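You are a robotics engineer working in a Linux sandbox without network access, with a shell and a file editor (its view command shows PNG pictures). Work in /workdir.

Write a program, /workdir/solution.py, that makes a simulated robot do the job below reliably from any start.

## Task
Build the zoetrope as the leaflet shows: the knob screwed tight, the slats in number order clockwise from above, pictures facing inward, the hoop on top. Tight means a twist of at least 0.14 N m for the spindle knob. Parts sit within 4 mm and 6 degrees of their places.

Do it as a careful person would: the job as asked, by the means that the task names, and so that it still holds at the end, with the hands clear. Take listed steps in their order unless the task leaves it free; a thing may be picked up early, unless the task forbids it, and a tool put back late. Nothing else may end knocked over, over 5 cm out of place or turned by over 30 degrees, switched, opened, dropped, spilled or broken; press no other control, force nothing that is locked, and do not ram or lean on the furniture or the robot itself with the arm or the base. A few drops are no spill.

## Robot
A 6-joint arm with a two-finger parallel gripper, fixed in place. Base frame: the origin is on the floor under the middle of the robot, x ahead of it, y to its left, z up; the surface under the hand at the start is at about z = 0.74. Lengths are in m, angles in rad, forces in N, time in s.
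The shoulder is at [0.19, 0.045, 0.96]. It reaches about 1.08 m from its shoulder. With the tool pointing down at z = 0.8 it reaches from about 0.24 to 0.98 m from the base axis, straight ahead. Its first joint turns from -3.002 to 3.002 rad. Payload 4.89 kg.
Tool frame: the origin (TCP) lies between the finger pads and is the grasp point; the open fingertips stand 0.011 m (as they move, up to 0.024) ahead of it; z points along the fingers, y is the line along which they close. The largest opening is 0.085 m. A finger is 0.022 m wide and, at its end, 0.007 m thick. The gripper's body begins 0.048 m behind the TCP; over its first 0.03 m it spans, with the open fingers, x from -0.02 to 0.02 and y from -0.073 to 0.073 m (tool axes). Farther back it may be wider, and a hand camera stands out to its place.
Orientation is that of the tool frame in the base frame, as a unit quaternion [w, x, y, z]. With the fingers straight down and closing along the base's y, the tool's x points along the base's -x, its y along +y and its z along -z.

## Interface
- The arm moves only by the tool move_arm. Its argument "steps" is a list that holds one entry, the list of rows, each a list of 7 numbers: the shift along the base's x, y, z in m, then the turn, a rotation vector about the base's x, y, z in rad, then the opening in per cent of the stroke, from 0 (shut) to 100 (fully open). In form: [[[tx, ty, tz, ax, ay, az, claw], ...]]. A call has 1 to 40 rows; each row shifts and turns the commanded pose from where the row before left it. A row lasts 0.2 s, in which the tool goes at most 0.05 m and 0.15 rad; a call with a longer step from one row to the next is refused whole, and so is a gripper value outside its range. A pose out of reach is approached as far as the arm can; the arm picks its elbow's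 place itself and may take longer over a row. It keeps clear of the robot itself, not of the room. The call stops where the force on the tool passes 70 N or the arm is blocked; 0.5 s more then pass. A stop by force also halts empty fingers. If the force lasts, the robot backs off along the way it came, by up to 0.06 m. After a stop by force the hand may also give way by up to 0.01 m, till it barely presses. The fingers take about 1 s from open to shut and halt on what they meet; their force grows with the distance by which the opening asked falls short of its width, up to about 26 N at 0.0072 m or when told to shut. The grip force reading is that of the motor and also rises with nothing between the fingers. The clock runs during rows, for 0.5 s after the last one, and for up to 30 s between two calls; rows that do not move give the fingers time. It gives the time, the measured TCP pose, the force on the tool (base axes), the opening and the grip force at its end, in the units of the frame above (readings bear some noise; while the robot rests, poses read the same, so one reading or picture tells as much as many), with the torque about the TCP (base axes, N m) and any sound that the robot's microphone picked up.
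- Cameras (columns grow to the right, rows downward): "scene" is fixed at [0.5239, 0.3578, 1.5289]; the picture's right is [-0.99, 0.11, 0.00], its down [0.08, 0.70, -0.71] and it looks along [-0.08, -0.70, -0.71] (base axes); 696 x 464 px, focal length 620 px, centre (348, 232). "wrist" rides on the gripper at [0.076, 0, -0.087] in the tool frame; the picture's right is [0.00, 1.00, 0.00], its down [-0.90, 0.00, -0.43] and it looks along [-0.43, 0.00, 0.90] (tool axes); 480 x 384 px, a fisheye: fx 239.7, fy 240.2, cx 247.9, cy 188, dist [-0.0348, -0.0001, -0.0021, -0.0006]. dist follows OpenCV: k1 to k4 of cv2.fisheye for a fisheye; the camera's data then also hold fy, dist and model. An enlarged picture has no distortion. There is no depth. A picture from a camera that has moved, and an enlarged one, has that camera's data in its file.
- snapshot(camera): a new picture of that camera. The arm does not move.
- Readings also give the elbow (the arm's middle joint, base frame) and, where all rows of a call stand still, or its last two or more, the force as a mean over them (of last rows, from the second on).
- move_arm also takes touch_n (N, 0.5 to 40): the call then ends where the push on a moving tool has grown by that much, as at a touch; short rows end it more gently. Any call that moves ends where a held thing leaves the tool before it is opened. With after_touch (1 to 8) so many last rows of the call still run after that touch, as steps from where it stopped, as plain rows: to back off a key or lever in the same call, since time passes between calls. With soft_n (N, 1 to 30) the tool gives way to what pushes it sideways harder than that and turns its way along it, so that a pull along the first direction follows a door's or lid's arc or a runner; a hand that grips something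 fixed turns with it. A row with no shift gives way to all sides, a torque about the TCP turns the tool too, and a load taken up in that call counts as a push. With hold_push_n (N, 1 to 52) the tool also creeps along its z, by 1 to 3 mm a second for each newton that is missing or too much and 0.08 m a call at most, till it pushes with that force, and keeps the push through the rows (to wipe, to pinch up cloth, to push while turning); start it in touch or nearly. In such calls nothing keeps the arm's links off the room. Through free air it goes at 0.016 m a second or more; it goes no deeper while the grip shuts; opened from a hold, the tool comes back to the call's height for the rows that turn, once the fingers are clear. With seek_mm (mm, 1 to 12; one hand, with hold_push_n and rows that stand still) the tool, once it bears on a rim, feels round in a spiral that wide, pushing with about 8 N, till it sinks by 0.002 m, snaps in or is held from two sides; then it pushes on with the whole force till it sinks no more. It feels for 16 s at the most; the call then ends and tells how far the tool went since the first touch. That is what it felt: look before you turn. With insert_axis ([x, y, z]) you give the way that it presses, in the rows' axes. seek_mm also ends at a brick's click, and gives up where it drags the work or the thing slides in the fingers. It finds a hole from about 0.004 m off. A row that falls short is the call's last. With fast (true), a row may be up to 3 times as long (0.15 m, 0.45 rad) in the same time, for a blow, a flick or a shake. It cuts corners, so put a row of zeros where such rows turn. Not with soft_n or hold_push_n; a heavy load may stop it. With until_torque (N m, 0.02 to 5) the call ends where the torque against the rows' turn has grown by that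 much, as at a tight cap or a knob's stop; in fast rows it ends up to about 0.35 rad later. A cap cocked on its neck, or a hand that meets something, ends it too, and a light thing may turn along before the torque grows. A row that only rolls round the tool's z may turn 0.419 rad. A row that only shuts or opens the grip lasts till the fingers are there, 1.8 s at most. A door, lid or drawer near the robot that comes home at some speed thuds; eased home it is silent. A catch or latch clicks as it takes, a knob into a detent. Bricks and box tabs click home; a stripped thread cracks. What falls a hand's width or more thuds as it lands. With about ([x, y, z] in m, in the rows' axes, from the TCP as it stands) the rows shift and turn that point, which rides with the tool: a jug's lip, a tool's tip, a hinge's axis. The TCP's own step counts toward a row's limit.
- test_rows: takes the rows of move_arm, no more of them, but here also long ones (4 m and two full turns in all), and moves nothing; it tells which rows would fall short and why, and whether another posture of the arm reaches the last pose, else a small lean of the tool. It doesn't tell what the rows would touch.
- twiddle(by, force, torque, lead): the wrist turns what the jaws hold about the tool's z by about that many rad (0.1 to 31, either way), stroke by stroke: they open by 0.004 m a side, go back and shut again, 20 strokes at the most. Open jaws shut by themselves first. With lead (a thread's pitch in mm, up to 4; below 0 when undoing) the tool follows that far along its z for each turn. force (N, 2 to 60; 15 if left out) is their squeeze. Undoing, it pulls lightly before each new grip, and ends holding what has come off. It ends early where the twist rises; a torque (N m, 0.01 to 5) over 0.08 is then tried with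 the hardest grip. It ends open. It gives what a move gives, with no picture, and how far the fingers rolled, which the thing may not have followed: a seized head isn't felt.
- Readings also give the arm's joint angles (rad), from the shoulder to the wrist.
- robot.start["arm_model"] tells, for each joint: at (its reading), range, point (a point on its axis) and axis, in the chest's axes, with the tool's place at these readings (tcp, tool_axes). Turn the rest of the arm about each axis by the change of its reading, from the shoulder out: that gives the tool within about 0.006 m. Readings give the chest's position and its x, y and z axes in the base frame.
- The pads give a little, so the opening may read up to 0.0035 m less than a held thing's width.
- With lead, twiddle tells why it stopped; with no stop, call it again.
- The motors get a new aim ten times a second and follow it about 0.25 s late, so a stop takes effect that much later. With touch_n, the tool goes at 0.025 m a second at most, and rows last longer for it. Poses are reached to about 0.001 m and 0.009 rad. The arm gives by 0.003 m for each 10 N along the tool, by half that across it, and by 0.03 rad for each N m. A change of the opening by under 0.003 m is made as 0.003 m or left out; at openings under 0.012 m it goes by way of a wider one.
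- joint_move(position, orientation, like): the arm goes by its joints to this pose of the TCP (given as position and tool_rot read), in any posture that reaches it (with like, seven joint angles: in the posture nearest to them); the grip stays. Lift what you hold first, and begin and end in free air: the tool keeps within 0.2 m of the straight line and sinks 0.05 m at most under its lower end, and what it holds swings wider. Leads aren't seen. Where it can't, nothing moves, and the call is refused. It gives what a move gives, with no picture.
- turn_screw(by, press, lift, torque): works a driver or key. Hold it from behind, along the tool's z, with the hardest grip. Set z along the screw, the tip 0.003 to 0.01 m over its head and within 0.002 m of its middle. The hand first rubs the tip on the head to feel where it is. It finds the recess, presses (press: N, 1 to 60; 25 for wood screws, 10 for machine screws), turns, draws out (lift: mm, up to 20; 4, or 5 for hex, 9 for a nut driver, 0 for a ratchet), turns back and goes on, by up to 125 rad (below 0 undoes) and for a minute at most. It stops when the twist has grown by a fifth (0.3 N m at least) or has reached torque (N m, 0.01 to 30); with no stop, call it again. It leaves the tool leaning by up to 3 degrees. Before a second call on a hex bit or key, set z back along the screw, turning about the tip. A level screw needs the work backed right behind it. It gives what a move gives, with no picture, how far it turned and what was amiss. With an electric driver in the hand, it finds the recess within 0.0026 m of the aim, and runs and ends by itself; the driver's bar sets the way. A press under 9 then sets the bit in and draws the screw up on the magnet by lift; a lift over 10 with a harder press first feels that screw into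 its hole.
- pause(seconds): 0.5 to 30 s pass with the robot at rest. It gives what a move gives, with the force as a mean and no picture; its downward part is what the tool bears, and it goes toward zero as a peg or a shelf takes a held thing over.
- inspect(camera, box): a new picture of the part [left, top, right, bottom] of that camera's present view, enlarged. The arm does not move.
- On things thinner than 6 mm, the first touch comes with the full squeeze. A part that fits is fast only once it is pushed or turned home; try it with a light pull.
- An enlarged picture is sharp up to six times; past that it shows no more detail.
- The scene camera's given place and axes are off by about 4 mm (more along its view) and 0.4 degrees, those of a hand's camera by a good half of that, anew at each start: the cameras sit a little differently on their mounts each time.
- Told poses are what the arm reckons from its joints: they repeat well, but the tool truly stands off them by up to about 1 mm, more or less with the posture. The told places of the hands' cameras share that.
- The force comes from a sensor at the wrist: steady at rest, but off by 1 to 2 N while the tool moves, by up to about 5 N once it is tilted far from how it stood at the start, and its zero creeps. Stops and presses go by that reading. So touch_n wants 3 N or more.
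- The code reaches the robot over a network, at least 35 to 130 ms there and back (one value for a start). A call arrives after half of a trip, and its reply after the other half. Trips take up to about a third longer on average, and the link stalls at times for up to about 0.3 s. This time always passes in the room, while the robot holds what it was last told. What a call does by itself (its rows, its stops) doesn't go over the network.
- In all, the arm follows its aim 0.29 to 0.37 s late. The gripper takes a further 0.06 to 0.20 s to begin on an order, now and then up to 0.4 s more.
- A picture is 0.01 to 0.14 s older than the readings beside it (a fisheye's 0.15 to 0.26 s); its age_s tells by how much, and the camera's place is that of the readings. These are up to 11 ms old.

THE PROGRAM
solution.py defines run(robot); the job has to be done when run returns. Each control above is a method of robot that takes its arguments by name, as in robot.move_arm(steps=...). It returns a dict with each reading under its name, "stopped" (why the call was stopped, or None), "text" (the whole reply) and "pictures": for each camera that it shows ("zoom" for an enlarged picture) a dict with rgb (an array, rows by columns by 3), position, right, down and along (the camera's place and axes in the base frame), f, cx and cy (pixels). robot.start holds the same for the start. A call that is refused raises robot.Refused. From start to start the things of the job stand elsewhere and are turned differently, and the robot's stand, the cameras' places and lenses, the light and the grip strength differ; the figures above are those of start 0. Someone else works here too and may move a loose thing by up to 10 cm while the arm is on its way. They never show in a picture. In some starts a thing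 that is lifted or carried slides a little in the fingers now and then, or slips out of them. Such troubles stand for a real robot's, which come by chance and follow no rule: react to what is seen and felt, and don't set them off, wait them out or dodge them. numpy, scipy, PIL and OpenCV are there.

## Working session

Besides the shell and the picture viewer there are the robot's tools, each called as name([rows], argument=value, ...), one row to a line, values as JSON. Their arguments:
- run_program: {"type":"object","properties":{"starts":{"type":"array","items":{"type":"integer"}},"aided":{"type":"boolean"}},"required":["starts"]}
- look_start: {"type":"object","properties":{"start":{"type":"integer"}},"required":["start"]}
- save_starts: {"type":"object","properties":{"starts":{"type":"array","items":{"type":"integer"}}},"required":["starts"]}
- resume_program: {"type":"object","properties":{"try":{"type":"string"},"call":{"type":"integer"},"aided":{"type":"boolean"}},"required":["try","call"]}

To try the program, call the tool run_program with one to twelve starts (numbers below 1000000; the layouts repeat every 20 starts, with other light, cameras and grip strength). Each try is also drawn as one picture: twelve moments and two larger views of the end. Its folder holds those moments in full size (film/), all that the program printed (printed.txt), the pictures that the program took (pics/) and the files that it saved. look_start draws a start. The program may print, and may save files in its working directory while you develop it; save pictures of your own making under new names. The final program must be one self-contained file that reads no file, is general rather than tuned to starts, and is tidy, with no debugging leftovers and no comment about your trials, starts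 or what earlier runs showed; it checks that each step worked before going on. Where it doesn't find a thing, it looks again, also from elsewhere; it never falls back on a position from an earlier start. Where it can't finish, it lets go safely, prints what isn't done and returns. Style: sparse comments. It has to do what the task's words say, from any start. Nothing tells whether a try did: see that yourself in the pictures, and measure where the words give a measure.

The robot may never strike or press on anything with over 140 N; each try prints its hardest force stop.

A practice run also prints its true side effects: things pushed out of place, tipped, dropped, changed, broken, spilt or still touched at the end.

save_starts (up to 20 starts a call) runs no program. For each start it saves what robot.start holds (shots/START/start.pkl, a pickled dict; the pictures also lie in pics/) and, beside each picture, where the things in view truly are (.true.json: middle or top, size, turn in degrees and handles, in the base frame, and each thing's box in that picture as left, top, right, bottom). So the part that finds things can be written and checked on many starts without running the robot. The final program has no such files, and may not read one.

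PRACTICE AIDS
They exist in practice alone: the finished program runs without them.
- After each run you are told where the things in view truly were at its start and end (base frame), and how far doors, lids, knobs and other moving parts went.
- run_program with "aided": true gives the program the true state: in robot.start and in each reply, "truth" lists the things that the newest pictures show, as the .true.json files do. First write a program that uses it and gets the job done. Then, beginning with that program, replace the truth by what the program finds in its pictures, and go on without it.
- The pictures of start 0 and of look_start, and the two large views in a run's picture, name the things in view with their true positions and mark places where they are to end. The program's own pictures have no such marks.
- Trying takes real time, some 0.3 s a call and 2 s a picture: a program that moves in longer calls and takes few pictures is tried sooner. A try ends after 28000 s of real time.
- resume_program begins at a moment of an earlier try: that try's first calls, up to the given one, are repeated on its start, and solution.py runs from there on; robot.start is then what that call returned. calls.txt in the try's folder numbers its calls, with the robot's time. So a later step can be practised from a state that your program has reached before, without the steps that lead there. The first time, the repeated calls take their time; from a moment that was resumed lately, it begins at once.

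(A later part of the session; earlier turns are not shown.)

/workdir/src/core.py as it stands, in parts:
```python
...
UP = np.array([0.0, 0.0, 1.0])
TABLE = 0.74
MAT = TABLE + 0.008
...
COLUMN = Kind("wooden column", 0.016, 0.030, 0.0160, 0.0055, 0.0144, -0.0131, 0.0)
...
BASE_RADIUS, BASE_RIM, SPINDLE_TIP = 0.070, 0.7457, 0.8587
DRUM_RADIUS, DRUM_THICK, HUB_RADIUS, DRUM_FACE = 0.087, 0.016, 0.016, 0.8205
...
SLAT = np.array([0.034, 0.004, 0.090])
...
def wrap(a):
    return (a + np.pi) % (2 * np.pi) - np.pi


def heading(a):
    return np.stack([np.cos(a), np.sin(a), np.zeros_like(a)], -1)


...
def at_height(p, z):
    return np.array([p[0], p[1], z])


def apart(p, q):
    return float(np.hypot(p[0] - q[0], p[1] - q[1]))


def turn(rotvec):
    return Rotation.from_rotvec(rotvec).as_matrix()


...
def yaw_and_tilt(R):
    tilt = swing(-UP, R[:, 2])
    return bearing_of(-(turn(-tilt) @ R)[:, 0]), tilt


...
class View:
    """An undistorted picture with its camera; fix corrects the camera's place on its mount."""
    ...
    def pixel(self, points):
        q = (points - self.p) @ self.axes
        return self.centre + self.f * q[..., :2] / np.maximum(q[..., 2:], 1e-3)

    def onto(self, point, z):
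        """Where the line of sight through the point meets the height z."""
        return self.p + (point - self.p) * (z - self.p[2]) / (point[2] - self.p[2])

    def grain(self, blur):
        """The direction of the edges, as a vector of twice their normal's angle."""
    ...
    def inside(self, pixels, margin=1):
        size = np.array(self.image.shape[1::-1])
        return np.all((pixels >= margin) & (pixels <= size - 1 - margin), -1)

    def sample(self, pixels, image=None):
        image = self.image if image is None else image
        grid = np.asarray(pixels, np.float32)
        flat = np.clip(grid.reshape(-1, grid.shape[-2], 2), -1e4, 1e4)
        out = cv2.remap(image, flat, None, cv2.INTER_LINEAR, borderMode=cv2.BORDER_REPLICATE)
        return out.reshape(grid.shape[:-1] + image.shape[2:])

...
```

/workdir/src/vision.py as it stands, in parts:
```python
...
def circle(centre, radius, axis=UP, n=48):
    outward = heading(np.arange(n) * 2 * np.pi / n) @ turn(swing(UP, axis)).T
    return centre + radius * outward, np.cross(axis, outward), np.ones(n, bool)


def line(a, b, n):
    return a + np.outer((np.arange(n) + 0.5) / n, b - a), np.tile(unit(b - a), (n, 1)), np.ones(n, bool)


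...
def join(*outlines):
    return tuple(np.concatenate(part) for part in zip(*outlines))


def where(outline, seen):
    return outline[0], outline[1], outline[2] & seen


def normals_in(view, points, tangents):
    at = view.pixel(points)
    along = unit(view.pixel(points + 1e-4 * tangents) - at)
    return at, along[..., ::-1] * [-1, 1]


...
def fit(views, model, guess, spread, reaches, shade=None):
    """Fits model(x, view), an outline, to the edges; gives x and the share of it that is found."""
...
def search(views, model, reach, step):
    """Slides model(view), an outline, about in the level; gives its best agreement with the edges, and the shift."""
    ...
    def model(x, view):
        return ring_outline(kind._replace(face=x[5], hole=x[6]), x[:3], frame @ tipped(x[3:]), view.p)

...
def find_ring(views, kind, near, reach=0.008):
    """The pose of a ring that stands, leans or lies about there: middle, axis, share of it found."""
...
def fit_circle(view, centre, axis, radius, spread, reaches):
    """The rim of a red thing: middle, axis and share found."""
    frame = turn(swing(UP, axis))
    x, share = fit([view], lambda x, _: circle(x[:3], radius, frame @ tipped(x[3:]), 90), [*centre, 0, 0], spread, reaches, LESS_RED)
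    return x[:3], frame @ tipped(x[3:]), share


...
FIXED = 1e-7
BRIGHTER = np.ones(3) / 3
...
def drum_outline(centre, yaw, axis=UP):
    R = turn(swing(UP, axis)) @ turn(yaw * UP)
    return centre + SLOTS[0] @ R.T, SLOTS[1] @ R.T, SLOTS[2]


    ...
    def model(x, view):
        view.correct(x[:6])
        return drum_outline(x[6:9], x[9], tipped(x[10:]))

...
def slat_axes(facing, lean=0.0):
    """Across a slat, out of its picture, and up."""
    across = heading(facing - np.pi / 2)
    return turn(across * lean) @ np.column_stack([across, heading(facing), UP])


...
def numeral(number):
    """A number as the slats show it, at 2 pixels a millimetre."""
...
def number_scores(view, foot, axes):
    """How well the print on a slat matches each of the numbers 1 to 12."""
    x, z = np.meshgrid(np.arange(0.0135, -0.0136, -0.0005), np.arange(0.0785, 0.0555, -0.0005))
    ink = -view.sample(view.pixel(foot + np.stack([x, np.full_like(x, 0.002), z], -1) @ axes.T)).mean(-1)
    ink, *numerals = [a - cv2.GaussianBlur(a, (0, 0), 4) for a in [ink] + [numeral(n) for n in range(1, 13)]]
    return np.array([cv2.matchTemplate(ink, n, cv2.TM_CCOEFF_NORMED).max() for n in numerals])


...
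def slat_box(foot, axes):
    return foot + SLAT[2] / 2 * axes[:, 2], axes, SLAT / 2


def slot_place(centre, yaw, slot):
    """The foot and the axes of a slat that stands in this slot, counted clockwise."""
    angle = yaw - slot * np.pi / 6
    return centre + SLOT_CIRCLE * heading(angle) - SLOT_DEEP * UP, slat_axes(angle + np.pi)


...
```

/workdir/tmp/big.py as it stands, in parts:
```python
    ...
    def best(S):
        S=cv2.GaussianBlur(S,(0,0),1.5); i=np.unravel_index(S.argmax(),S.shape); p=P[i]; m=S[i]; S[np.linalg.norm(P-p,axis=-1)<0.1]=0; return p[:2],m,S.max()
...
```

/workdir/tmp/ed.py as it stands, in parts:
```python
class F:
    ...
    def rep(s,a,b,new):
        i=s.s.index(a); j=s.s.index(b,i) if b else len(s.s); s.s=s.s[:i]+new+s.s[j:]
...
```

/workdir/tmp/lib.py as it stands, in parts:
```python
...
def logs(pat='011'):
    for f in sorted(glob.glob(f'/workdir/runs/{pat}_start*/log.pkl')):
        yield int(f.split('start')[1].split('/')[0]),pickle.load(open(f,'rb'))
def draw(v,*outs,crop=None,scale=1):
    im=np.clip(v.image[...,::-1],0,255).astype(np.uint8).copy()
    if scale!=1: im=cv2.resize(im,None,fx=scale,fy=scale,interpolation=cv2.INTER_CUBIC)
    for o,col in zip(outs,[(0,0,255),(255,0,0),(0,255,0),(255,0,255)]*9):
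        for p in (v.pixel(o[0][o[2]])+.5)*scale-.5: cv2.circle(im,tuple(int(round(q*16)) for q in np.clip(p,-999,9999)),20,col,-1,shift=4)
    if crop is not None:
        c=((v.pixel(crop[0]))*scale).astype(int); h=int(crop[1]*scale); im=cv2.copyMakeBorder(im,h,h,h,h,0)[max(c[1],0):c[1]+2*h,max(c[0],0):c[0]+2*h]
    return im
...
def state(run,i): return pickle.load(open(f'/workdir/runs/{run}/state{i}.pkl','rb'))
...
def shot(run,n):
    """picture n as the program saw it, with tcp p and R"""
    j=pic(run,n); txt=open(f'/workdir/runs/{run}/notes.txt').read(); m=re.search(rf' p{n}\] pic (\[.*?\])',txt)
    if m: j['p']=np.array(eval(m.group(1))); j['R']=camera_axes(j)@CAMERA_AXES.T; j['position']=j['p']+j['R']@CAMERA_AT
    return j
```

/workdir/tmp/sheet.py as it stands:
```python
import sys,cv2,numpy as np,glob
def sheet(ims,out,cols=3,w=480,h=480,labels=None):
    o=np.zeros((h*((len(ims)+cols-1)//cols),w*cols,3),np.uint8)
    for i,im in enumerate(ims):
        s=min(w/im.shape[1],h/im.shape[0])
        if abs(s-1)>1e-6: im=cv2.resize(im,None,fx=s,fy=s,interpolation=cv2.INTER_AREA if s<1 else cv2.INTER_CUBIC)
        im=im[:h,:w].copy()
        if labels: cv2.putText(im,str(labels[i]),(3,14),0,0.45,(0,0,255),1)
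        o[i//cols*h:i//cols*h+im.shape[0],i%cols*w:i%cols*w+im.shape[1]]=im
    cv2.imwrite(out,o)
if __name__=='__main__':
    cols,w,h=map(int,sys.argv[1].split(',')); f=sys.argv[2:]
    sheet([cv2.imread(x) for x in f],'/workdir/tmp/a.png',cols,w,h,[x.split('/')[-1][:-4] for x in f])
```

View /workdir/tmp/a.png

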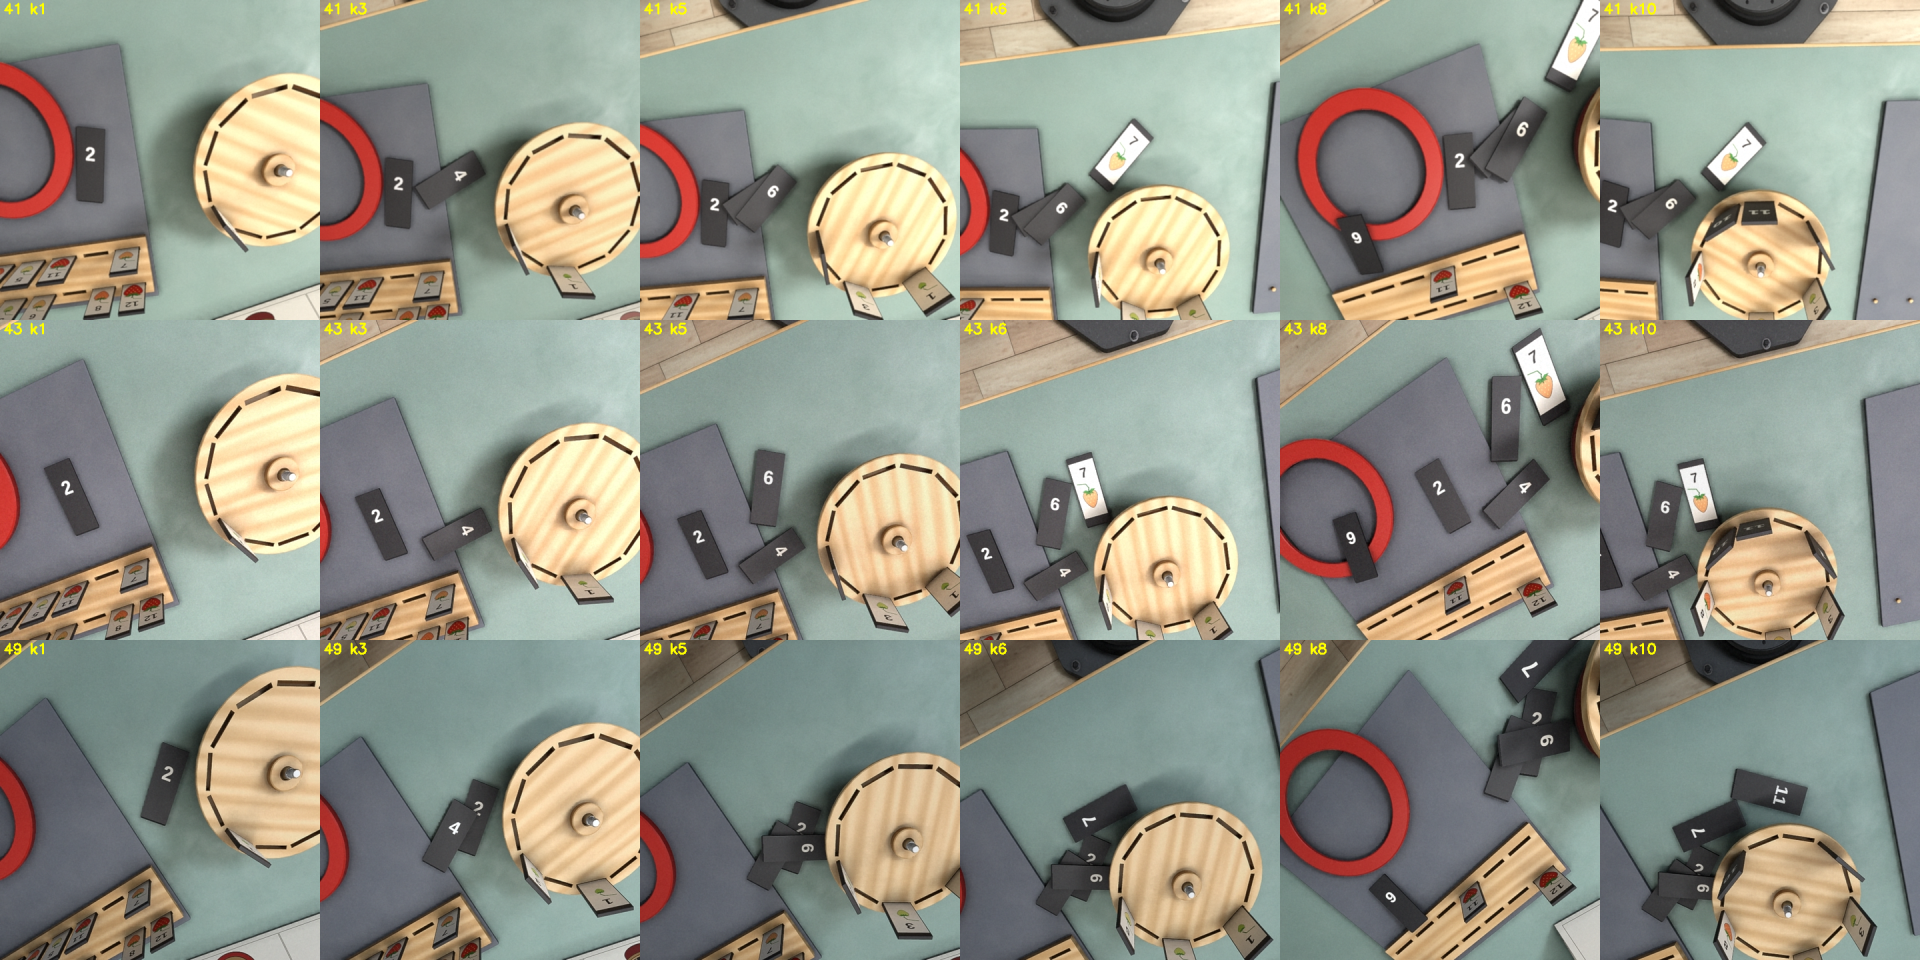

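```bash
cd /workdir
for s in 41 43 49; do grep -E '\] (fix|tip|drum on|seat)' runs/020_start$s/notes.txt | cut -c1-150; done; cat > tmp/d2.py <<'E'
from lib import *
ims=[]
for s,L in logs('020'):
    T=L[0]['truth']; print(s,[(t['name'],t['centre']) for t in T if t['name'] in('wooden column','drum floor','zoetrope foot','ball bearing')])
    st=state(f'020_start{s}',1); v=View(shot(f'020_start{s}',11),st['fix']); b=st['base']
    ims.append(draw(v,circle(b,BASE_RADIUS),circle(at_height(b,SPINDLE_TIP),.003,n=12)))
st=state('020_start49',1)
for n in (12,13,14): ims.append(draw(View(shot('020_start49',n),st['fix'])))
sheet(ims,'tmp/a.png',3)
E
python3 tmp/d2.py
```

```text
[c27 p11] tip - rim [-0.25  0.5 ]
[c27 p11] fix [-0.0001  0.      0.0022  0.004   0.0013 -0.0052] [ 0.4034 -0.4106  0.7457] [ 0.6104 -0.1158  0.7637] 1.0
[c49 p15] seat [-0.3  0.1  0.2] 0.64
[c72 p19] seat [-1.  -0.4 -0.5] 0.76
[c104 p27] seat [-0.7 -0.5 -1. ] 0.76
[c122 p30] drum on [-0.8  0.4 -0.3] [-0.001  0.002  1.   ] 0.98
[c27 p11] tip - rim [-0.5   0.25]
[c27 p11] fix [-0.0001  0.0002 -0.0044  0.0017 -0.0006 -0.0013] [ 0.3676 -0.5165  0.7457] [ 0.512  -0.279   0.7639] 1.0
[c49 p15] seat [-0.2 -0.4  0.4] 0.65
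[c71 p19] seat [-1.1 -0.4 -0.2] 0.83
[c93 p23] seat [-0.4  0.4 -0.4] 0.79
[c110 p26] drum on [-1.  -0.4  0. ] [-0.002  0.     1.   ] 0.93
[c27 p11] tip - rim [-0.5   0.75]
[c27 p11] fix [-0.0013 -0.001   0.0045  0.0008  0.0002 -0.0027] [ 0.2617 -0.4811  0.7457] [ 0.4388 -0.2398  0.7633] 1.0
[c76 p18] seat [-1.1  0.5 -1. ] 0.66
[c98 p22] seat [-2.   1.2 -1.7] 0.79
[c125 p28] seat [ -0.1  -2.2 -10.5] 0.24
[c127 p29] seat [-0.9  2.4 -2.4] 0.3
[c147 p32] drum on [-3.1  2.3 -0.4] [-0.001  0.003  1.   ] 0.94
41 [('wooden column', [0.404, -0.41, 0.773]), ('ball bearing', [0.403, -0.41, 0.8]), ('drum floor', [0.403, -0.41, 0.819])]
43 [('wooden column', [0.368, -0.517, 0.773]), ('ball bearing', [0.368, -0.516, 0.8]), ('drum floor', [0.367, -0.516, 0.819])]
49 [('wooden column', [0.259, -0.48, 0.773]), ('ball bearing', [0.259, -0.478, 0.8]), ('drum floor', [0.259, -0.479, 0.819])]
```

View /workdir/tmp/a.png

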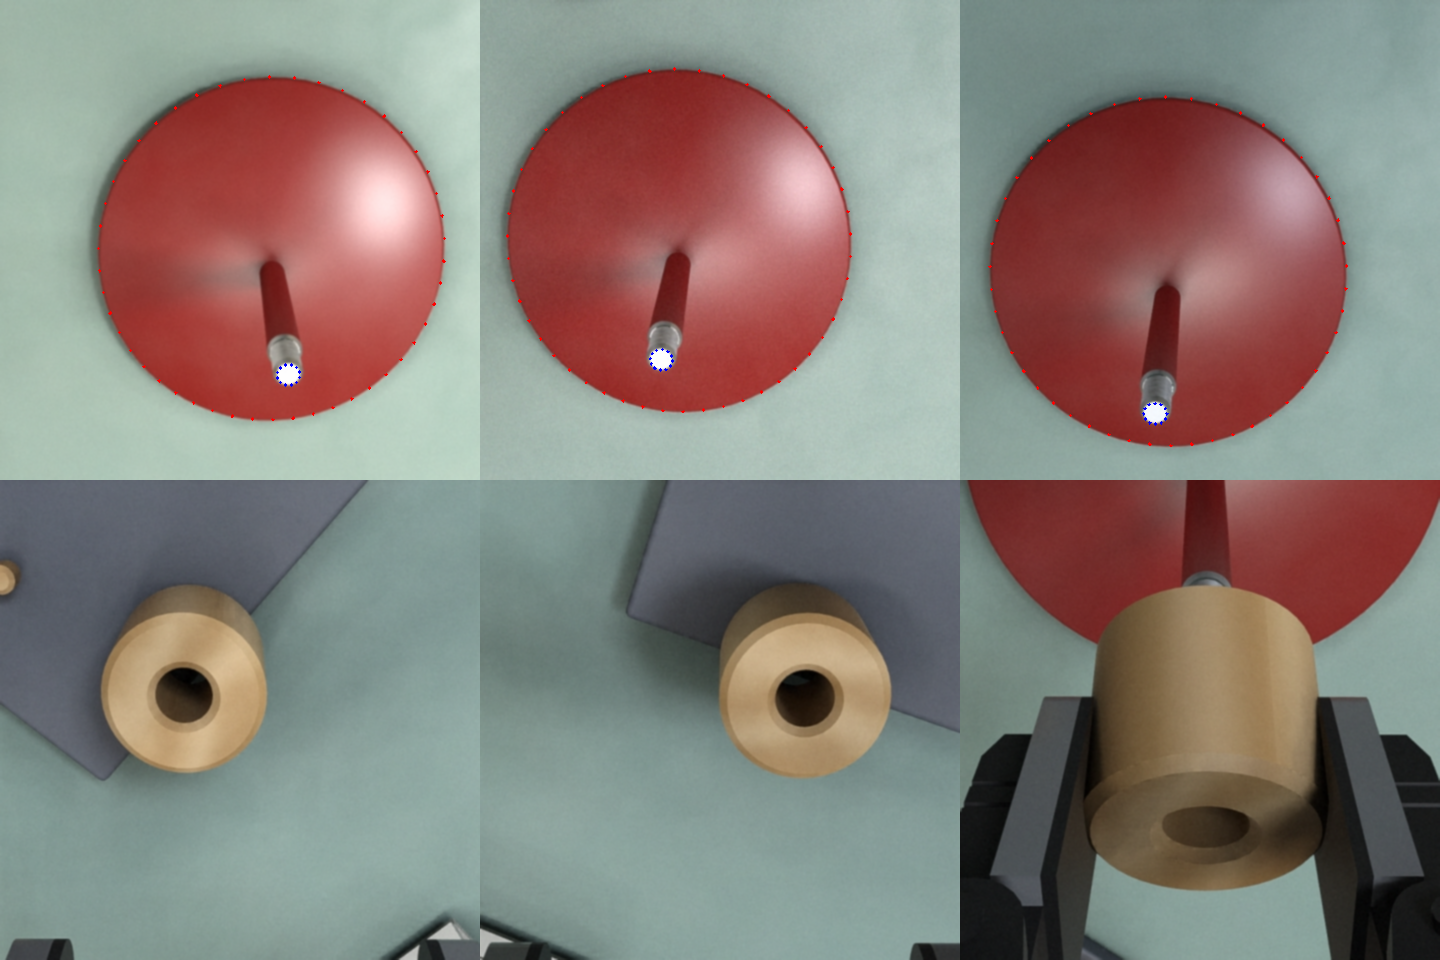

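```bash
cd /workdir && grep -l "zoetrope foot" shots/*/pics/*.true.json | head -30 | tr '\n' ' '; python3 - <<'E'
import json,glob
for f in glob.glob('/workdir/shots/9/pics/*.true.json')+glob.glob('/workdir/shots/2/pics/*.true.json'):
    d=json.load(open(f)); d=d if isinstance(d,list) else d.get('things',d)
    print(f,[(t['name'],t.get('centre')) for t in d if 'slat' not in t['name']])
E
grep -h '] fix' runs/011_start29/*.txt runs/018_start42/notes.txt | cut -c1-150; grep -E '\] (seat|drum on|seek|lower)' runs/018_start42/notes.txt runs/020_start49/notes.txt | cut -c19-110 | tail -32; sed -n 44,46p runs/020_start49/calls.txt | cut -c1-300
```

```text
/workdir/shots/9/pics/000_wrist.true.json [('wooden column', [0.499, -0.441, 0.763]), ('brass collar', [0.624, -0.247, 0.752]), ('ball bearing', [0.614, -0.408, 0.744]), ('drum floor', [0.439, -0.24, 0.762]), ('brass collar', [0.196, -0.37, 0.744])]
/workdir/shots/9/pics/000_scene.true.json [('wooden column', [0.499, -0.441, 0.763]), ('brass collar', [0.624, -0.247, 0.752]), ('ball bearing', [0.614, -0.408, 0.744]), ('drum floor', [0.439, -0.24, 0.762]), ('brass collar', [0.196, -0.37, 0.744])]
/workdir/shots/2/pics/000_wrist.true.json [('wooden column', [0.69, -0.049, 0.755]), ('brass collar', [0.643, -0.266, 0.752]), ('ball bearing', [0.691, -0.358, 0.744]), ('drum floor', [0.513, -0.209, 0.762]), ('brass collar', [0.78, -0.222, 0.75])]
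/workdir/shots/2/pics/000_scene.true.json [('wooden column', [0.69, -0.049, 0.755]), ('brass collar', [0.643, -0.266, 0.752]), ('ball bearing', [0.691, -0.358, 0.744]), ('drum floor', [0.513, -0.209, 0.762]), ('brass collar', [0.78, -0.222, 0.75])]
[c31 p13] fix [-0.0008  0.0016 -0.0018  0.0024  0.0012 -0.0019] [ 0.3679 -0.4449  0.7457] [ 0.5126 -0.2079  0.764 ] 1.0
otes.txt:[c97 p25] seat [-2.  -0.9 -0.6] 0.79
otes.txt:[c111 p27] lower [-0.3  0.3 36.9] [-0.1  0.1 -3.1]
otes.txt:[c112 p27] seek [-0.9 -0.9  0. ] [-1.4 -0.5 -0.4] stopped in row 5: it sank and bea
otes.txt:[c115 p28] drum on [-1.8 -0.7  0.2] [-0.    -0.001  1.   ] 0.97
otes.txt:[c132 p31] lower [-0.1 -1.2  7.1] [-0.4  0.4 -0.8]
otes.txt:[c133 p31] seek [-1.3 -0.6 -1.1] [-1.2 -1.   4.2] stopped in row 5: it sank and bea
otes.txt:[c137 p32] seat [-1.5 -0.3 -0.1] 0.76
otes.txt:[c154 p35] lower [1.1 0.4 7.4] [-0.1 -0.4  0.3]
otes.txt:[c155 p35] seek [-1.9 -0.8 -1. ] [0.1 0.6 6.4] stopped in row 5: it sank and bears 
otes.txt:[c442 p75] lower [ 1.8 -2.7  2.1] [ 0.1  0.3 -1. ]
otes.txt:[c443 p75] seek [ 1.8 -3.1 -4.1] [0.6 0.7 6.2] None
otes.txt:[c44 p14] lower [-0.2 -0.4 86.7] [-0.2 -0.2  0.9]
otes.txt:[c45 p14] seek [-0.2 -6.  68.6] [-0.  -0.5  6.8] stopped in row 5: it sank and bear
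otes.txt:[c46 p14] lower [-0.2 -6.  68.5] [ 0.3 -0.3  0.7]
otes.txt:[c47 p14] seek [-1.  -4.8 68.3] [0.8 1.5 8.1] stopped in row 5: it sank and bears a
otes.txt:[c48 p14] lower [-0.9 -4.8 68.4] [0.7 0.7 0.7]
otes.txt:[c49 p14] seek [-0.5 -4.4 67.9] [0.4 1.4 7.6] stopped in row 5: it sank and bears a
otes.txt:[c71 p17] lower [-0.3  0.1 84.4] [0.2 0.9 0.5]
otes.txt:[c72 p17] seek [-1.1  1.9  5.2] [0.1 0.8 1.8] None
otes.txt:[c76 p18] seat [-1.1  0.5 -1. ] 0.66
otes.txt:[c93 p21] lower [-0.3  1.1 53.3] [ 0.2  0.1 -0.1]
otes.txt:[c94 p21] seek [-2.4  2.2 -0.2] [0.3 0.7 5. ] stopped in row 5: it sank and bears a
otes.txt:[c98 p22] seat [-2.   1.2 -1.7] 0.79
otes.txt:[c120 p27] lower [-0.4 -0.8 62.9] [-0.3  0.1  1. ]
otes.txt:[c121 p27] seek [-2.7  3.3 -0.2] [-0.3  0.9  3.8] stopped in row 5: it sank and bea
otes.txt:[c125 p28] seat [ -0.1  -2.2 -10.5] 0.24
otes.txt:[c127 p29] seat [-0.9  2.4 -2.4] 0.3
otes.txt:[c141 p31] lower [-0.1 -0.1 51.5] [ 0.1  0.4 -1.9]
otes.txt:[c142 p31] seek [-1.4  1.4 18.9] [-0.8  1.2  1.2] stopped in row 5: it sank and bea
otes.txt:[c143 p31] lower [-1.4  1.4 18.9] [-0.5  0.3 -2.8]
otes.txt:[c144 p31] seek [-2.   1.9 -0.5] [0.  0.8 3.8] stopped in row 5: it sank and bears 
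otes.txt:[c147 p32] drum on [-3.1  2.3 -0.4] [-0.001  0.003  1.   ] 0.94
44 46.1 s move_arm
45 55.7 s move_arm
46 56.7 s move_arm
```

```bash
cd /workdir && cat > tmp/d3.py <<'E'
from lib import *
for run,ns in (('020_start49',(11,14,17,18,21,22,27,28,29)),('020_start41',(11,14,15,18,19,26,27)),('018_start42',range(13,27))):
    st=state(run,1); b=st['base']
    for n in ns:
        try: j=shot(run,n); v=View(j,st['fix'])
        except Exception as e: continue
        if 'p' not in j or apart(j['p'],b)>.03: continue
        o=circle(b,BASE_RADIUS,n=90); ins=v.inside(v.pixel(o[0])).mean()
        c,_,sh=fit_circle(v,b,UP,BASE_RADIUS,[.003,.003,FIXED,FIXED,FIXED],(14,8,3,2))
        print(run,n,round(ins,2),np.round((c-b)*1e3,1),round(sh,2),np.round(j['p'],3),round(yaw_and_tilt(j['R'])[0],2))
st=state('020_start49',1)
vs=[View(shot('020_start49',n),st['fix']) for n in (12,13)]
for near in ([.51,-.461,.752],[.505,-.45,.752]):
    for r in(.012,.024):
        t=time.time(); print(find_ring(vs,COLUMN,np.array(near),r),time.time()-t)
E
python3 tmp/d3.py
```

```text
020_start49 11 1.0 [ 0.2 -0.4 -0. ] 1.0 [ 0.266 -0.468  0.95 ] -1.05
020_start49 14 0.46 [-0.1 -0.6 -0. ] 0.65 [ 0.261 -0.482  0.917] -1.57
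020_start49 17 0.43 [-0.5  0.3 -0. ] 0.74 [ 0.261 -0.482  0.918] -1.58
020_start49 18 0.0 [0. 0. 0.] 0.0 [ 0.262 -0.48   0.903] -1.07
020_start49 21 0.41 [-0.6  0.7 -0. ] 0.72 [ 0.261 -0.48   0.902] -1.31
020_start49 22 0.09 [-2.6  1.6 -0. ] 0.37 [ 0.262 -0.482  0.904] -1.07
020_start49 27 0.43 [-2.5  1.6 -0. ] 0.87 [ 0.261 -0.482  0.904] -1.57
020_start49 28 0.12 [-2.5  1.6 -0. ] 0.52 [ 0.262 -0.482  0.904] -1.07
020_start49 29 0.14 [-2.1  2.  -0. ] 0.48 [ 0.262 -0.482  0.904] 0.43
020_start41 11 1.0 [ 0.1 -0.3 -0. ] 1.0 [ 0.394 -0.42   0.95 ] -0.82
020_start41 14 0.43 [-0.4 -0.5 -0. ] 0.72 [ 0.403 -0.411  0.917] -1.05
020_start41 15 0.0 [0. 0. 0.] 0.0 [ 0.404 -0.411  0.902] -0.8
020_start41 18 0.41 [-0.3 -0.3 -0. ] 0.81 [ 0.404 -0.411  0.903] -1.31
020_start41 19 0.1 [-0.3 -0.7 -0. ] 0.3 [ 0.403 -0.411  0.904] -0.79
020_start41 26 0.42 [-0.1 -0.6 -0. ] 0.81 [ 0.403 -0.41   0.903] -1.05
020_start41 27 0.18 [-0.1 -0.3  0. ] 0.52 [ 0.403 -0.411  0.904] -0.81
018_start42 16 0.43 [ 0.1 -0.5 -0. ] 0.68 [ 0.367 -0.445  0.916] -1.31
018_start42 17 0.04 [-0.4 -0.3  0. ] 0.11 [ 0.368 -0.445  0.903] -0.88
018_start42 20 0.43 [-0.8  0.2 -0. ] 0.82 [ 0.368 -0.444  0.903] -1.31
018_start42 21 0.12 [-1.5 -1.5  0. ] 0.33 [ 0.369 -0.444  0.904] -0.88
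018_start42 24 0.42 [-1.3 -1.3  0. ] 0.76 [ 0.369 -0.444  0.904] -1.04
018_start42 25 0.24 [-2.  -1.4 -0. ] 0.78 [ 0.368 -0.445  0.904] -0.88
(array([ 0.4988, -0.4454,  0.7626]), array([0.0248, 0.3555, 0.9343]), np.float64(0.4125)) 0.7657461166381836
(array([ 0.4992, -0.4406,  0.7615]), array([-0.0018,  0.0049,  1.    ]), np.float64(0.7925531914893617)) 2.1050376892089844
(array([ 0.4992, -0.4406,  0.7615]), array([-0.0018,  0.0049,  1.    ]), np.float64(0.7925531914893617)) 0.7301206588745117
(array([ 0.4992, -0.4406,  0.7615]), array([-0.0018,  0.0049,  1.    ]), np.float64(0.7925531914893617)) 2.013159990310669
```

```bash
cd /workdir
grep -E '\] drum \[' runs/020_start4[13]/notes.txt | grep -v array | cut -c28-90; cat > tmp/d4.py <<'E'
from lib import *
ims=[]
for s,L in logs('020'):
    st=state(f'020_start{s}',1)
    for d in L[:1]+L[3:4]:
        v=View(shot(f'020_start{s}',d['n']),st['fix'])
        T=[t for t in d['truth'] if t['name']=='picture slat' and t['centre'][2]<.77]
        t=min(T,key=lambda t:apart(t['centre'],d['lost']))
        print(s,d['k'],t)
        c=np.array(t['centre']); best=None
        for a in np.arange(72)*np.pi/72:
            ax=np.column_stack([heading(a),UP,heading(a-np.pi/2)])
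            sc,sh=search([v],lambda _:join(*[line(c+.002*UP+ax@np.array(p),c+.002*UP+ax@np.array(q),10) for p,q in (((.017,0,-.04),(.017,0,.04)),((-.017,0,-.04),(-.017,0,.04)),((-.015,0,.045),(.015,0,.045)),((-.015,0,-.045),(.015,0,-.045)))]),.001,.001)
            if best is None or sc>best[0]: best=sc,ax,sh
        _,ax,sh=best
        x,z=np.meshgrid(np.arange(.03,-.03,-.00025),np.arange(.055,-.055,-.00025))
        ims.append(v.sample(v.pixel(c+sh+np.stack([x,x*0+.002,z],-1)@ax.T))[...,::-1].astype(np.uint8))
cv2.imwrite('tmp/a.png',np.hstack(ims))
E
python3 tmp/d4.py
```

```text
[c143 p34] drum [-0.44  0.1  -0.09] -0.0
[c187 p40] drum [ 0.44 -0.33 -0.2 ] -0.018
[c230 p46] drum [ 0.26  0.59 -0.45] -0.016
[c291 p55] drum [ 0.26  0.56 -0.05] -0.022
[c335 p61] drum [ 0.58  0.   -0.13] -0.01
[c384 p68] drum [ 1.23  0.05 -0.15] 0.012
[c394 p69] drum [ 1.09 -0.26 -0.22] -0.008
[c133 p30] drum [-0.09 -0.17 -0.1 ] -0.0
[c173 p36] drum [ 0.18  0.92 -0.08] -0.01
[c213 p42] drum [0.3  1.04 0.1 ] -0.012
[c273 p51] drum [ 0.22  0.77 -0.07] -0.013
[c317 p57] drum [0.13 0.46 0.09] -0.01
[c366 p64] drum [0.59 0.08 0.02] -0.003
41 1 {'name': 'picture slat', 'centre': [0.224, -0.523, 0.75], 'size': [0.034, 0.004, 0.09], 'yaw': -154.0, 'tilt': 90, 'foot_top_z': [0.748, 0.752]}
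41 6 {'name': 'picture slat', 'centre': [0.296, -0.352, 0.742], 'size': [0.034, 0.004, 0.09], 'yaw': -2.0, 'tilt': 90, 'foot_top_z': [0.74, 0.744]}
43 1 {'name': 'picture slat', 'centre': [0.167, -0.645, 0.75], 'size': [0.034, 0.004, 0.09], 'yaw': -136.0, 'tilt': 90, 'foot_top_z': [0.748, 0.752]}
43 6 {'name': 'picture slat', 'centre': [0.243, -0.491, 0.742], 'size': [0.034, 0.004, 0.09], 'yaw': 46.0, 'tilt': 90, 'foot_top_z': [0.74, 0.744]}
49 1 {'name': 'picture slat', 'centre': [0.148, -0.528, 0.742], 'size': [0.034, 0.004, 0.09], 'yaw': 177.0, 'tilt': 90, 'foot_top_z': [0.74, 0.744]}
49 6 {'name': 'picture slat', 'centre': [0.142, -0.453, 0.744], 'size': [0.034, 0.004, 0.09], 'yaw': -42.0, 'tilt': 90, 'foot_top_z': [0.74, 0.748]}
```

View /workdir/tmp/a.png

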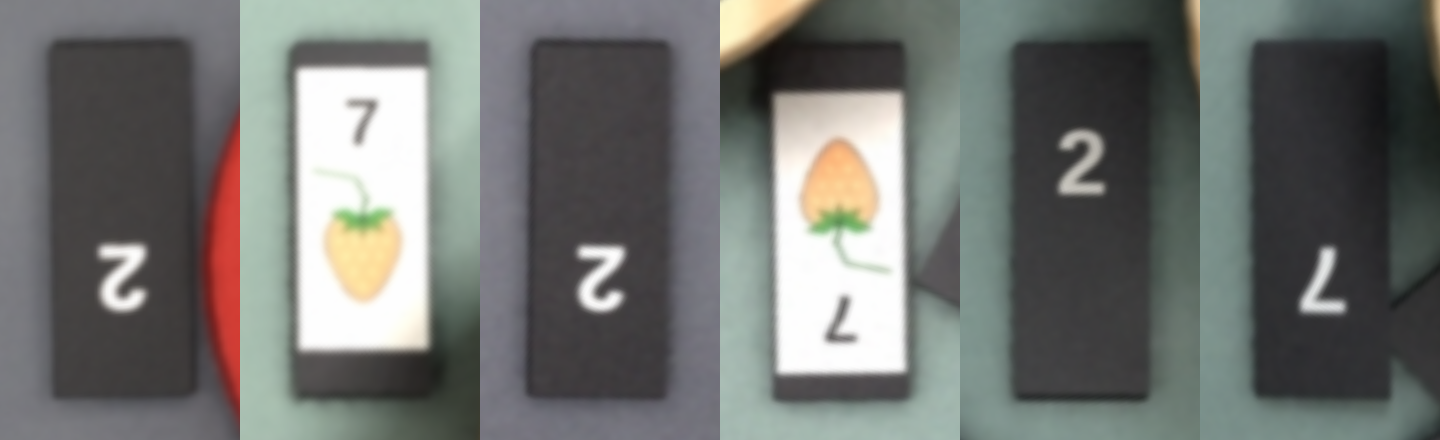

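```bash
cd /workdir && cat tmp/ed.py && cat > tmp/e20.py <<'E'
from ed import F
with F('vision') as f:
    f.rep('def search(views','def tipped','''def level_grid(reach, step):
    g = np.arange(-round(reach / step), round(reach / step) + 1) * step
    return np.stack(np.meshgrid(g, g, [0.0]), -1).reshape(-1, 3)


def agreement(view, outline, shifts, step):
    """How well the outline follows the picture's edges at each of these shifts."""
    points, tangents, seen = outline
    x, y = normals_in(view, points[seen], tangents[seen])[1].T
    blur = max(1, round(0.5 * step * view.f / np.linalg.norm(points.mean(0) - view.p)))
    pixels = view.pixel(points[seen] + shifts[:, None])
    along = (view.sample(pixels, view.grain(blur)) * np.column_stack([x * x - y * y, 2 * x * y])).sum(-1)
    return (along * view.inside(pixels)).mean(1)


def search(views, model, reach, step):
    """Slides model(view), an outline, about in the level; gives its best agreement with the edges, and the shift."""
    shifts = level_grid(reach, step)
    scores = np.mean([agreement(view, model(view), shifts, step) for view in views], 0)
    return float(scores.max()), shifts[scores.argmax()]


''')
    f.rep('def number_scores','def hidden','''def number_scores(view, foot, axes):
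    """How well the print on the side of a slat that is seen matches each of the numbers 1 to 12."""
    side = np.sign((view.p - foot) @ axes[:, 1])
    size, height = (1.0, 0.0675) if side > 0 else (1.36, 0.0595)
    x, z = np.meshgrid(np.arange(27, -28, -1) * 0.0005 * size * side, height + np.arange(23, -23, -1) * 0.0005 * size)
    ink = -side * view.sample(view.pixel(foot + np.stack([x, np.full_like(x, side * SLAT[1] / 2), z], -1) @ axes.T)).mean(-1)
    ink, *numerals = [a - cv2.GaussianBlur(a, (0, 0), 4) for a in [ink] + [numeral(n) for n in range(1, 13)]]
    return np.array([cv2.matchTemplate(ink, n, cv2.TM_CCOEFF_NORMED).max() for n in numerals])


def slat_outline(centre, axes, eye):
    sight, lines = (eye - centre) @ axes, []
    normal = np.sign(sight[1]) * axes[:, 1]
    for i, j, n in ((0, 2, 12), (2, 0, 7)):
        for s in (1, -1):
            middle = centre + s * SLAT[i] / 2 * axes[:, i] + SLAT[1] / 2 * normal * np.sign(SLAT[i] / 2 - s * sight[i])
            along = 0.46 * SLAT[j] * np.cross(normal, s * axes[:, i])
            lines.append(line(middle - along, middle + along, n))
    return join(*lines)


def depth_of(axes):
    """How far a slat reaches below its middle."""
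    return np.abs(axes[2]) @ SLAT / 2


def slat_spots(view, near, reach):
    """Places where something like a slat lies, the likeliest first."""
    shifts, centre = level_grid(reach, 0.004), at_height(near, MAT)
    scores = np.max([agreement(view, slat_outline(centre, slat_axes(a, np.pi / 2), view.p), shifts, 0.004) for a in np.arange(24) * np.pi / 24], 0)
    field = scores.reshape(round(len(scores) ** 0.5), -1)
    peaks = np.flatnonzero(field == cv2.dilate(field, np.ones((13, 13))))
    return centre + shifts[peaks[np.argsort(-scores[peaks])]]


def find_slat(views, k, near, reach, floors):
    """The foot and axes of slat k, which lies, leans or stands about there on one of the floors, and how surely it is that."""
    def guess(floor, axes):
        centre = views[0].onto(near, floor + depth_of(axes))
        score, shift = search(views, lambda view: slat_outline(centre, axes, view.p), reach, reach / 6)
        return score, centre + shift, axes

    turns = np.arange(36) * np.pi / 18
    poses = [slat_axes(a, lean) for a in turns for lean in (1.35, 1.05, 0.75, 0.45)]
    poses += [axes for a in turns[:18] for axes in (slat_axes(a), slat_axes(a, np.pi / 2), slat_axes(a) @ turn([0, np.pi / 2, 0]))]
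    best = None, None, -1.0
    for _, centre, axes in sorted((guess(floor, axes) for floor in floors for axes in poses), key=lambda g: -g[0])[:8]:
        scale = views[0].f / np.linalg.norm(centre - views[0].p)
        x, share = fit(views, lambda x, view: slat_outline(x[:3], turn(x[3:]) @ axes, view.p), [*centre, 0, 0, 0],
                       [0.003] * 3 + [0.1] * 3, (round(0.004 * scale), round(0.002 * scale), 3, 2, 2), BRIGHTER)
        for flip in ([1, 1, 1], [-1, -1, 1], [-1, 1, -1], [1, -1, -1]):
            turned = turn(x[3:]) @ axes * flip
            foot = x[:3] - SLAT[2] / 2 * turned[:, 2]
            scores = np.max([number_scores(view, foot, turned) for view in views], 0)
            sure = share * (2 * scores[k] - scores.max())
            best = max(best, (foot, turned, sure), key=lambda b: b[2])
    return best


''')
E
PYTHONDONTWRITEBYTECODE=1 python3 tmp/e20.py; cat > tmp/d5.py <<'E'
from lib import *
ims=[]
for s,L in logs('020'):
    st=state(f'020_start{s}',1)
    for d in L:
        v=View(shot(f'020_start{s}',d['n']),st['fix']); t0=time.time()
        sp=slat_spots(v,d['lost'],.2); t1=time.time()
        R=[find_slat([v],d['k'],p,.012,[TABLE,MAT]) for p in sp[:6]]
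        i=int(np.argmax([r[2] for r in R])); foot,ax,sure=R[i]; c=foot+.045*ax[:,2]
        T=[t for t in d['truth'] if t['name']=='picture slat']; t=min(T,key=lambda t:np.linalg.norm(t['centre']-c))
        print(s,d['k'],i,np.round([r[2] for r in R],2),np.round((c-t['centre'])*1e3,0),round(np.degrees(np.arccos(ax[2,2]))),t['tilt'],round(t1-t0,1),round(time.time()-t1,1))
        im=draw(v,slat_outline(c,ax,v.p),circle(foot,.003,n=8),(sp[:6],sp[:6],np.ones(6,bool))); ims.append(cv2.resize(im,(320,320),interpolation=cv2.INTER_AREA))
cv2.imwrite('tmp/a.png',np.vstack([np.hstack(ims[i:i+6]) for i in range(0,18,6)]))
E
python3 tmp/d5.py
```

```text
class F:
    def __init__(s,name): s.P=f'/workdir/src/{name}.py'; s.s=open(s.P).read()
    def __enter__(s): return s
    def __exit__(s,t,*a):
        if t is None: open(s.P,'w').write(s.s)
    def rep(s,a,b,new):
        i=s.s.index(a); j=s.s.index(b,i) if b else len(s.s); s.s=s.s[:i]+new+s.s[j:]
    def sub(s,a,b):
        assert a in s.s,a
        s.s=s.s.replace(a,b)Traceback (most recent call last):
  File "/workdir/tmp/d5.py", line 8, in <module>
    R=[find_slat([v],d['k'],p,.012,[TABLE,MAT]) for p in sp[:6]]
       ~~~~~~~~~^^^^^^^^^^^^^^^^^^^^^^^^^^^^^^^
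  File "/workdir/src/vision.py", line 419, in find_slat
    scores = np.max([number_scores(view, foot, turned) for view in views], 0)
                     ~~~~~~~~~~~~~^^^^^^^^^^^^^^^^^^^^
  File "/workdir/src/vision.py", line 373, in number_scores
    return np.array([cv2.matchTemplate(ink, n, cv2.TM_CCOEFF_NORMED).max() for n in numerals])
                     ~~~~~~~~~~~~~~~~~^^^^^^^^^^^^^^^^^^^^^^^^^^^^^^
cv2.error: OpenCV(4.12.0) /io/opencv/modules/imgproc/src/templmatch.cpp:1168: error: (-215:Assertion failed) (depth == CV_8U || depth == CV_32F) && type == _templ.type() && _img.dims() <= 2 in function 'matchTemplate'
```

```bash
cd /workdir && sed -i 's/side = np.sign((view.p - foot) @ axes\[:, 1\])/side = 1 if (view.p - foot) @ axes[:, 1] > 0 else -1/' src/vision.py && python3 tmp/d5.py
```

```text
41 1 0 [0.92 0.29 0.08 0.26 0.2  0.1 ] [ 2.  0. 16.] 78 90 0.8 3.0
41 3 0 [0.85 0.13 0.36 0.39 0.19 0.23] [-2.  1. 12.] 99 97 0.7 3.0
41 5 1 [0.24 0.74 0.13 0.18 0.1  0.26] [-1.  3. 15.] 117 97 0.7 2.9
41 6 0 [0.68 0.32 0.19 0.08 0.14 0.36] [-2. -1. 16.] 75 90 0.7 3.0
41 8 0 [0.8  0.47 0.31 0.26 0.2  0.11] [-1. -3. -5.] 79 78 0.8 3.0
41 10 3 [0.17 0.17 0.2  0.28 0.2  0.2 ] [18. 24. 31.] 152 90 0.7 3.1
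43 1 0 [0.92 0.19 0.17 0.29 0.21 0.17] [1. 0. 2.] 87 90 0.8 3.1
43 3 1 [0.27 0.78 0.19 0.12 0.14 0.16] [-0.  5. 16.] 114 98 0.8 3.1
43 5 2 [0.19 0.3  0.68 0.46 0.24 0.14] [ 0.  1. 23.] 77 93 0.7 3.0
43 6 1 [0.39 0.74 0.28 0.16 0.23 0.12] [ 1.  3. 32.] 71 90 0.7 3.0
43 8 2 [0.14 0.2  0.77 0.4  0.21 0.12] [-0. -0.  1.] 104 104 0.8 3.1
43 10 2 [0.16 0.25 0.42 0.1  0.19 0.15] [ 44. -30.  32.] 154 99 0.8 3.2
49 1 0 [0.93 0.18 0.14 0.18 0.16 0.15] [0. 1. 9.] 106 90 0.8 3.1
49 3 0 [0.6  0.4  0.31 0.05 0.28 0.1 ] [-0.  5. 15.] 121 93 0.8 3.1
49 5 0 [0.65 0.1  0.19 0.16 0.13 0.18] [-2.  3. 15.] 119 100 0.9 3.2
49 6 0 [0.85 0.19 0.3  0.17 0.14 0.18] [ 0. -1.  2.] 92 90 1.0 3.5
49 8 0 [0.88 0.08 0.17 0.16 0.1  0.1 ] [-0. -0.  2.] 97 100 0.9 3.3
49 10 0 [0.78 0.28 0.14 0.15 0.11 0.38] [ 0. -1. 11.] 102 90 1.0 3.2
```

```bash
cd /workdir && cat > tmp/d6.py <<'E'
from lib import *
ims=[]
def standing_slats(view, centre):
    def empty(yaw, slot):
        rim = circle(centre, DRUM_RADIUS, UP, 120)
        own = [np.split(part, 12)[slot] for part in drum_outline(centre, yaw)]
        return join(own, where(rim, (rim[0] - centre) @ heading(yaw - slot * np.pi / 6) > 0.085))
    def filled(yaw, slot):
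        return slat_outline(*slat_box(*slot_place(centre, yaw, slot))[:2], view.p)
    def scores(yaw):
        return np.array([[search([view], lambda _: model(yaw, slot), reach, 0.001)[0] for slot in range(12)] for model, reach in ((empty, 0.001), (filled, 0.003))])
    yaw = max(np.arange(24) * np.pi / 144, key=lambda yaw: scores(yaw).max(0).sum())
    return yaw, scores(yaw)
for s,n in ((41,66),(43,62),(49,35),(49,69)):
    st=state(f'020_start{s}',19); v=View(shot(f'020_start{s}',n),st['fix']); t=time.time()
    yaw,sc=standing_slats(v,st['drum']); print(round(wrap(12*(yaw-st['yaw']))/12,3),time.time()-t); print(np.round(sc,2))
    ims.append(draw(v,drum_outline(st['drum'],yaw),circle(st['drum']+.06*heading(yaw),.002,n=6)))
sheet(ims,'tmp/a.png',4,400,400)
E
python3 tmp/d6.py
```

```text
-0.017 0.2605926990509033
[[0.39 0.81 0.4  0.83 0.88 0.38 0.88 0.27 0.46 0.85 0.39 0.82]
 [0.73 0.15 0.66 0.1  0.13 0.62 0.27 0.73 0.55 0.19 0.76 0.18]]
-0.004 0.25319981575012207
[[0.47 0.79 0.5  0.83 0.88 0.53 0.89 0.36 0.48 0.82 0.64 0.82]
 [0.72 0.23 0.7  0.1  0.12 0.72 0.22 0.63 0.84 0.19 0.53 0.22]]
0.234 0.26122403144836426
[[0.86 0.82 0.83 0.87 0.84 0.9  0.85 0.83 0.86 0.8  0.88 0.83]
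 [0.18 0.17 0.14 0.11 0.11 0.13 0.17 0.17 0.15 0.18 0.16 0.16]]
-0.028 0.25536108016967773
[[0.49 0.85 0.5  0.81 0.81 0.4  0.81 0.44 0.83 0.84 0.47 0.85]
 [0.74 0.14 0.67 0.12 0.2  0.64 0.23 0.62 0.14 0.18 0.77 0.16]]
```

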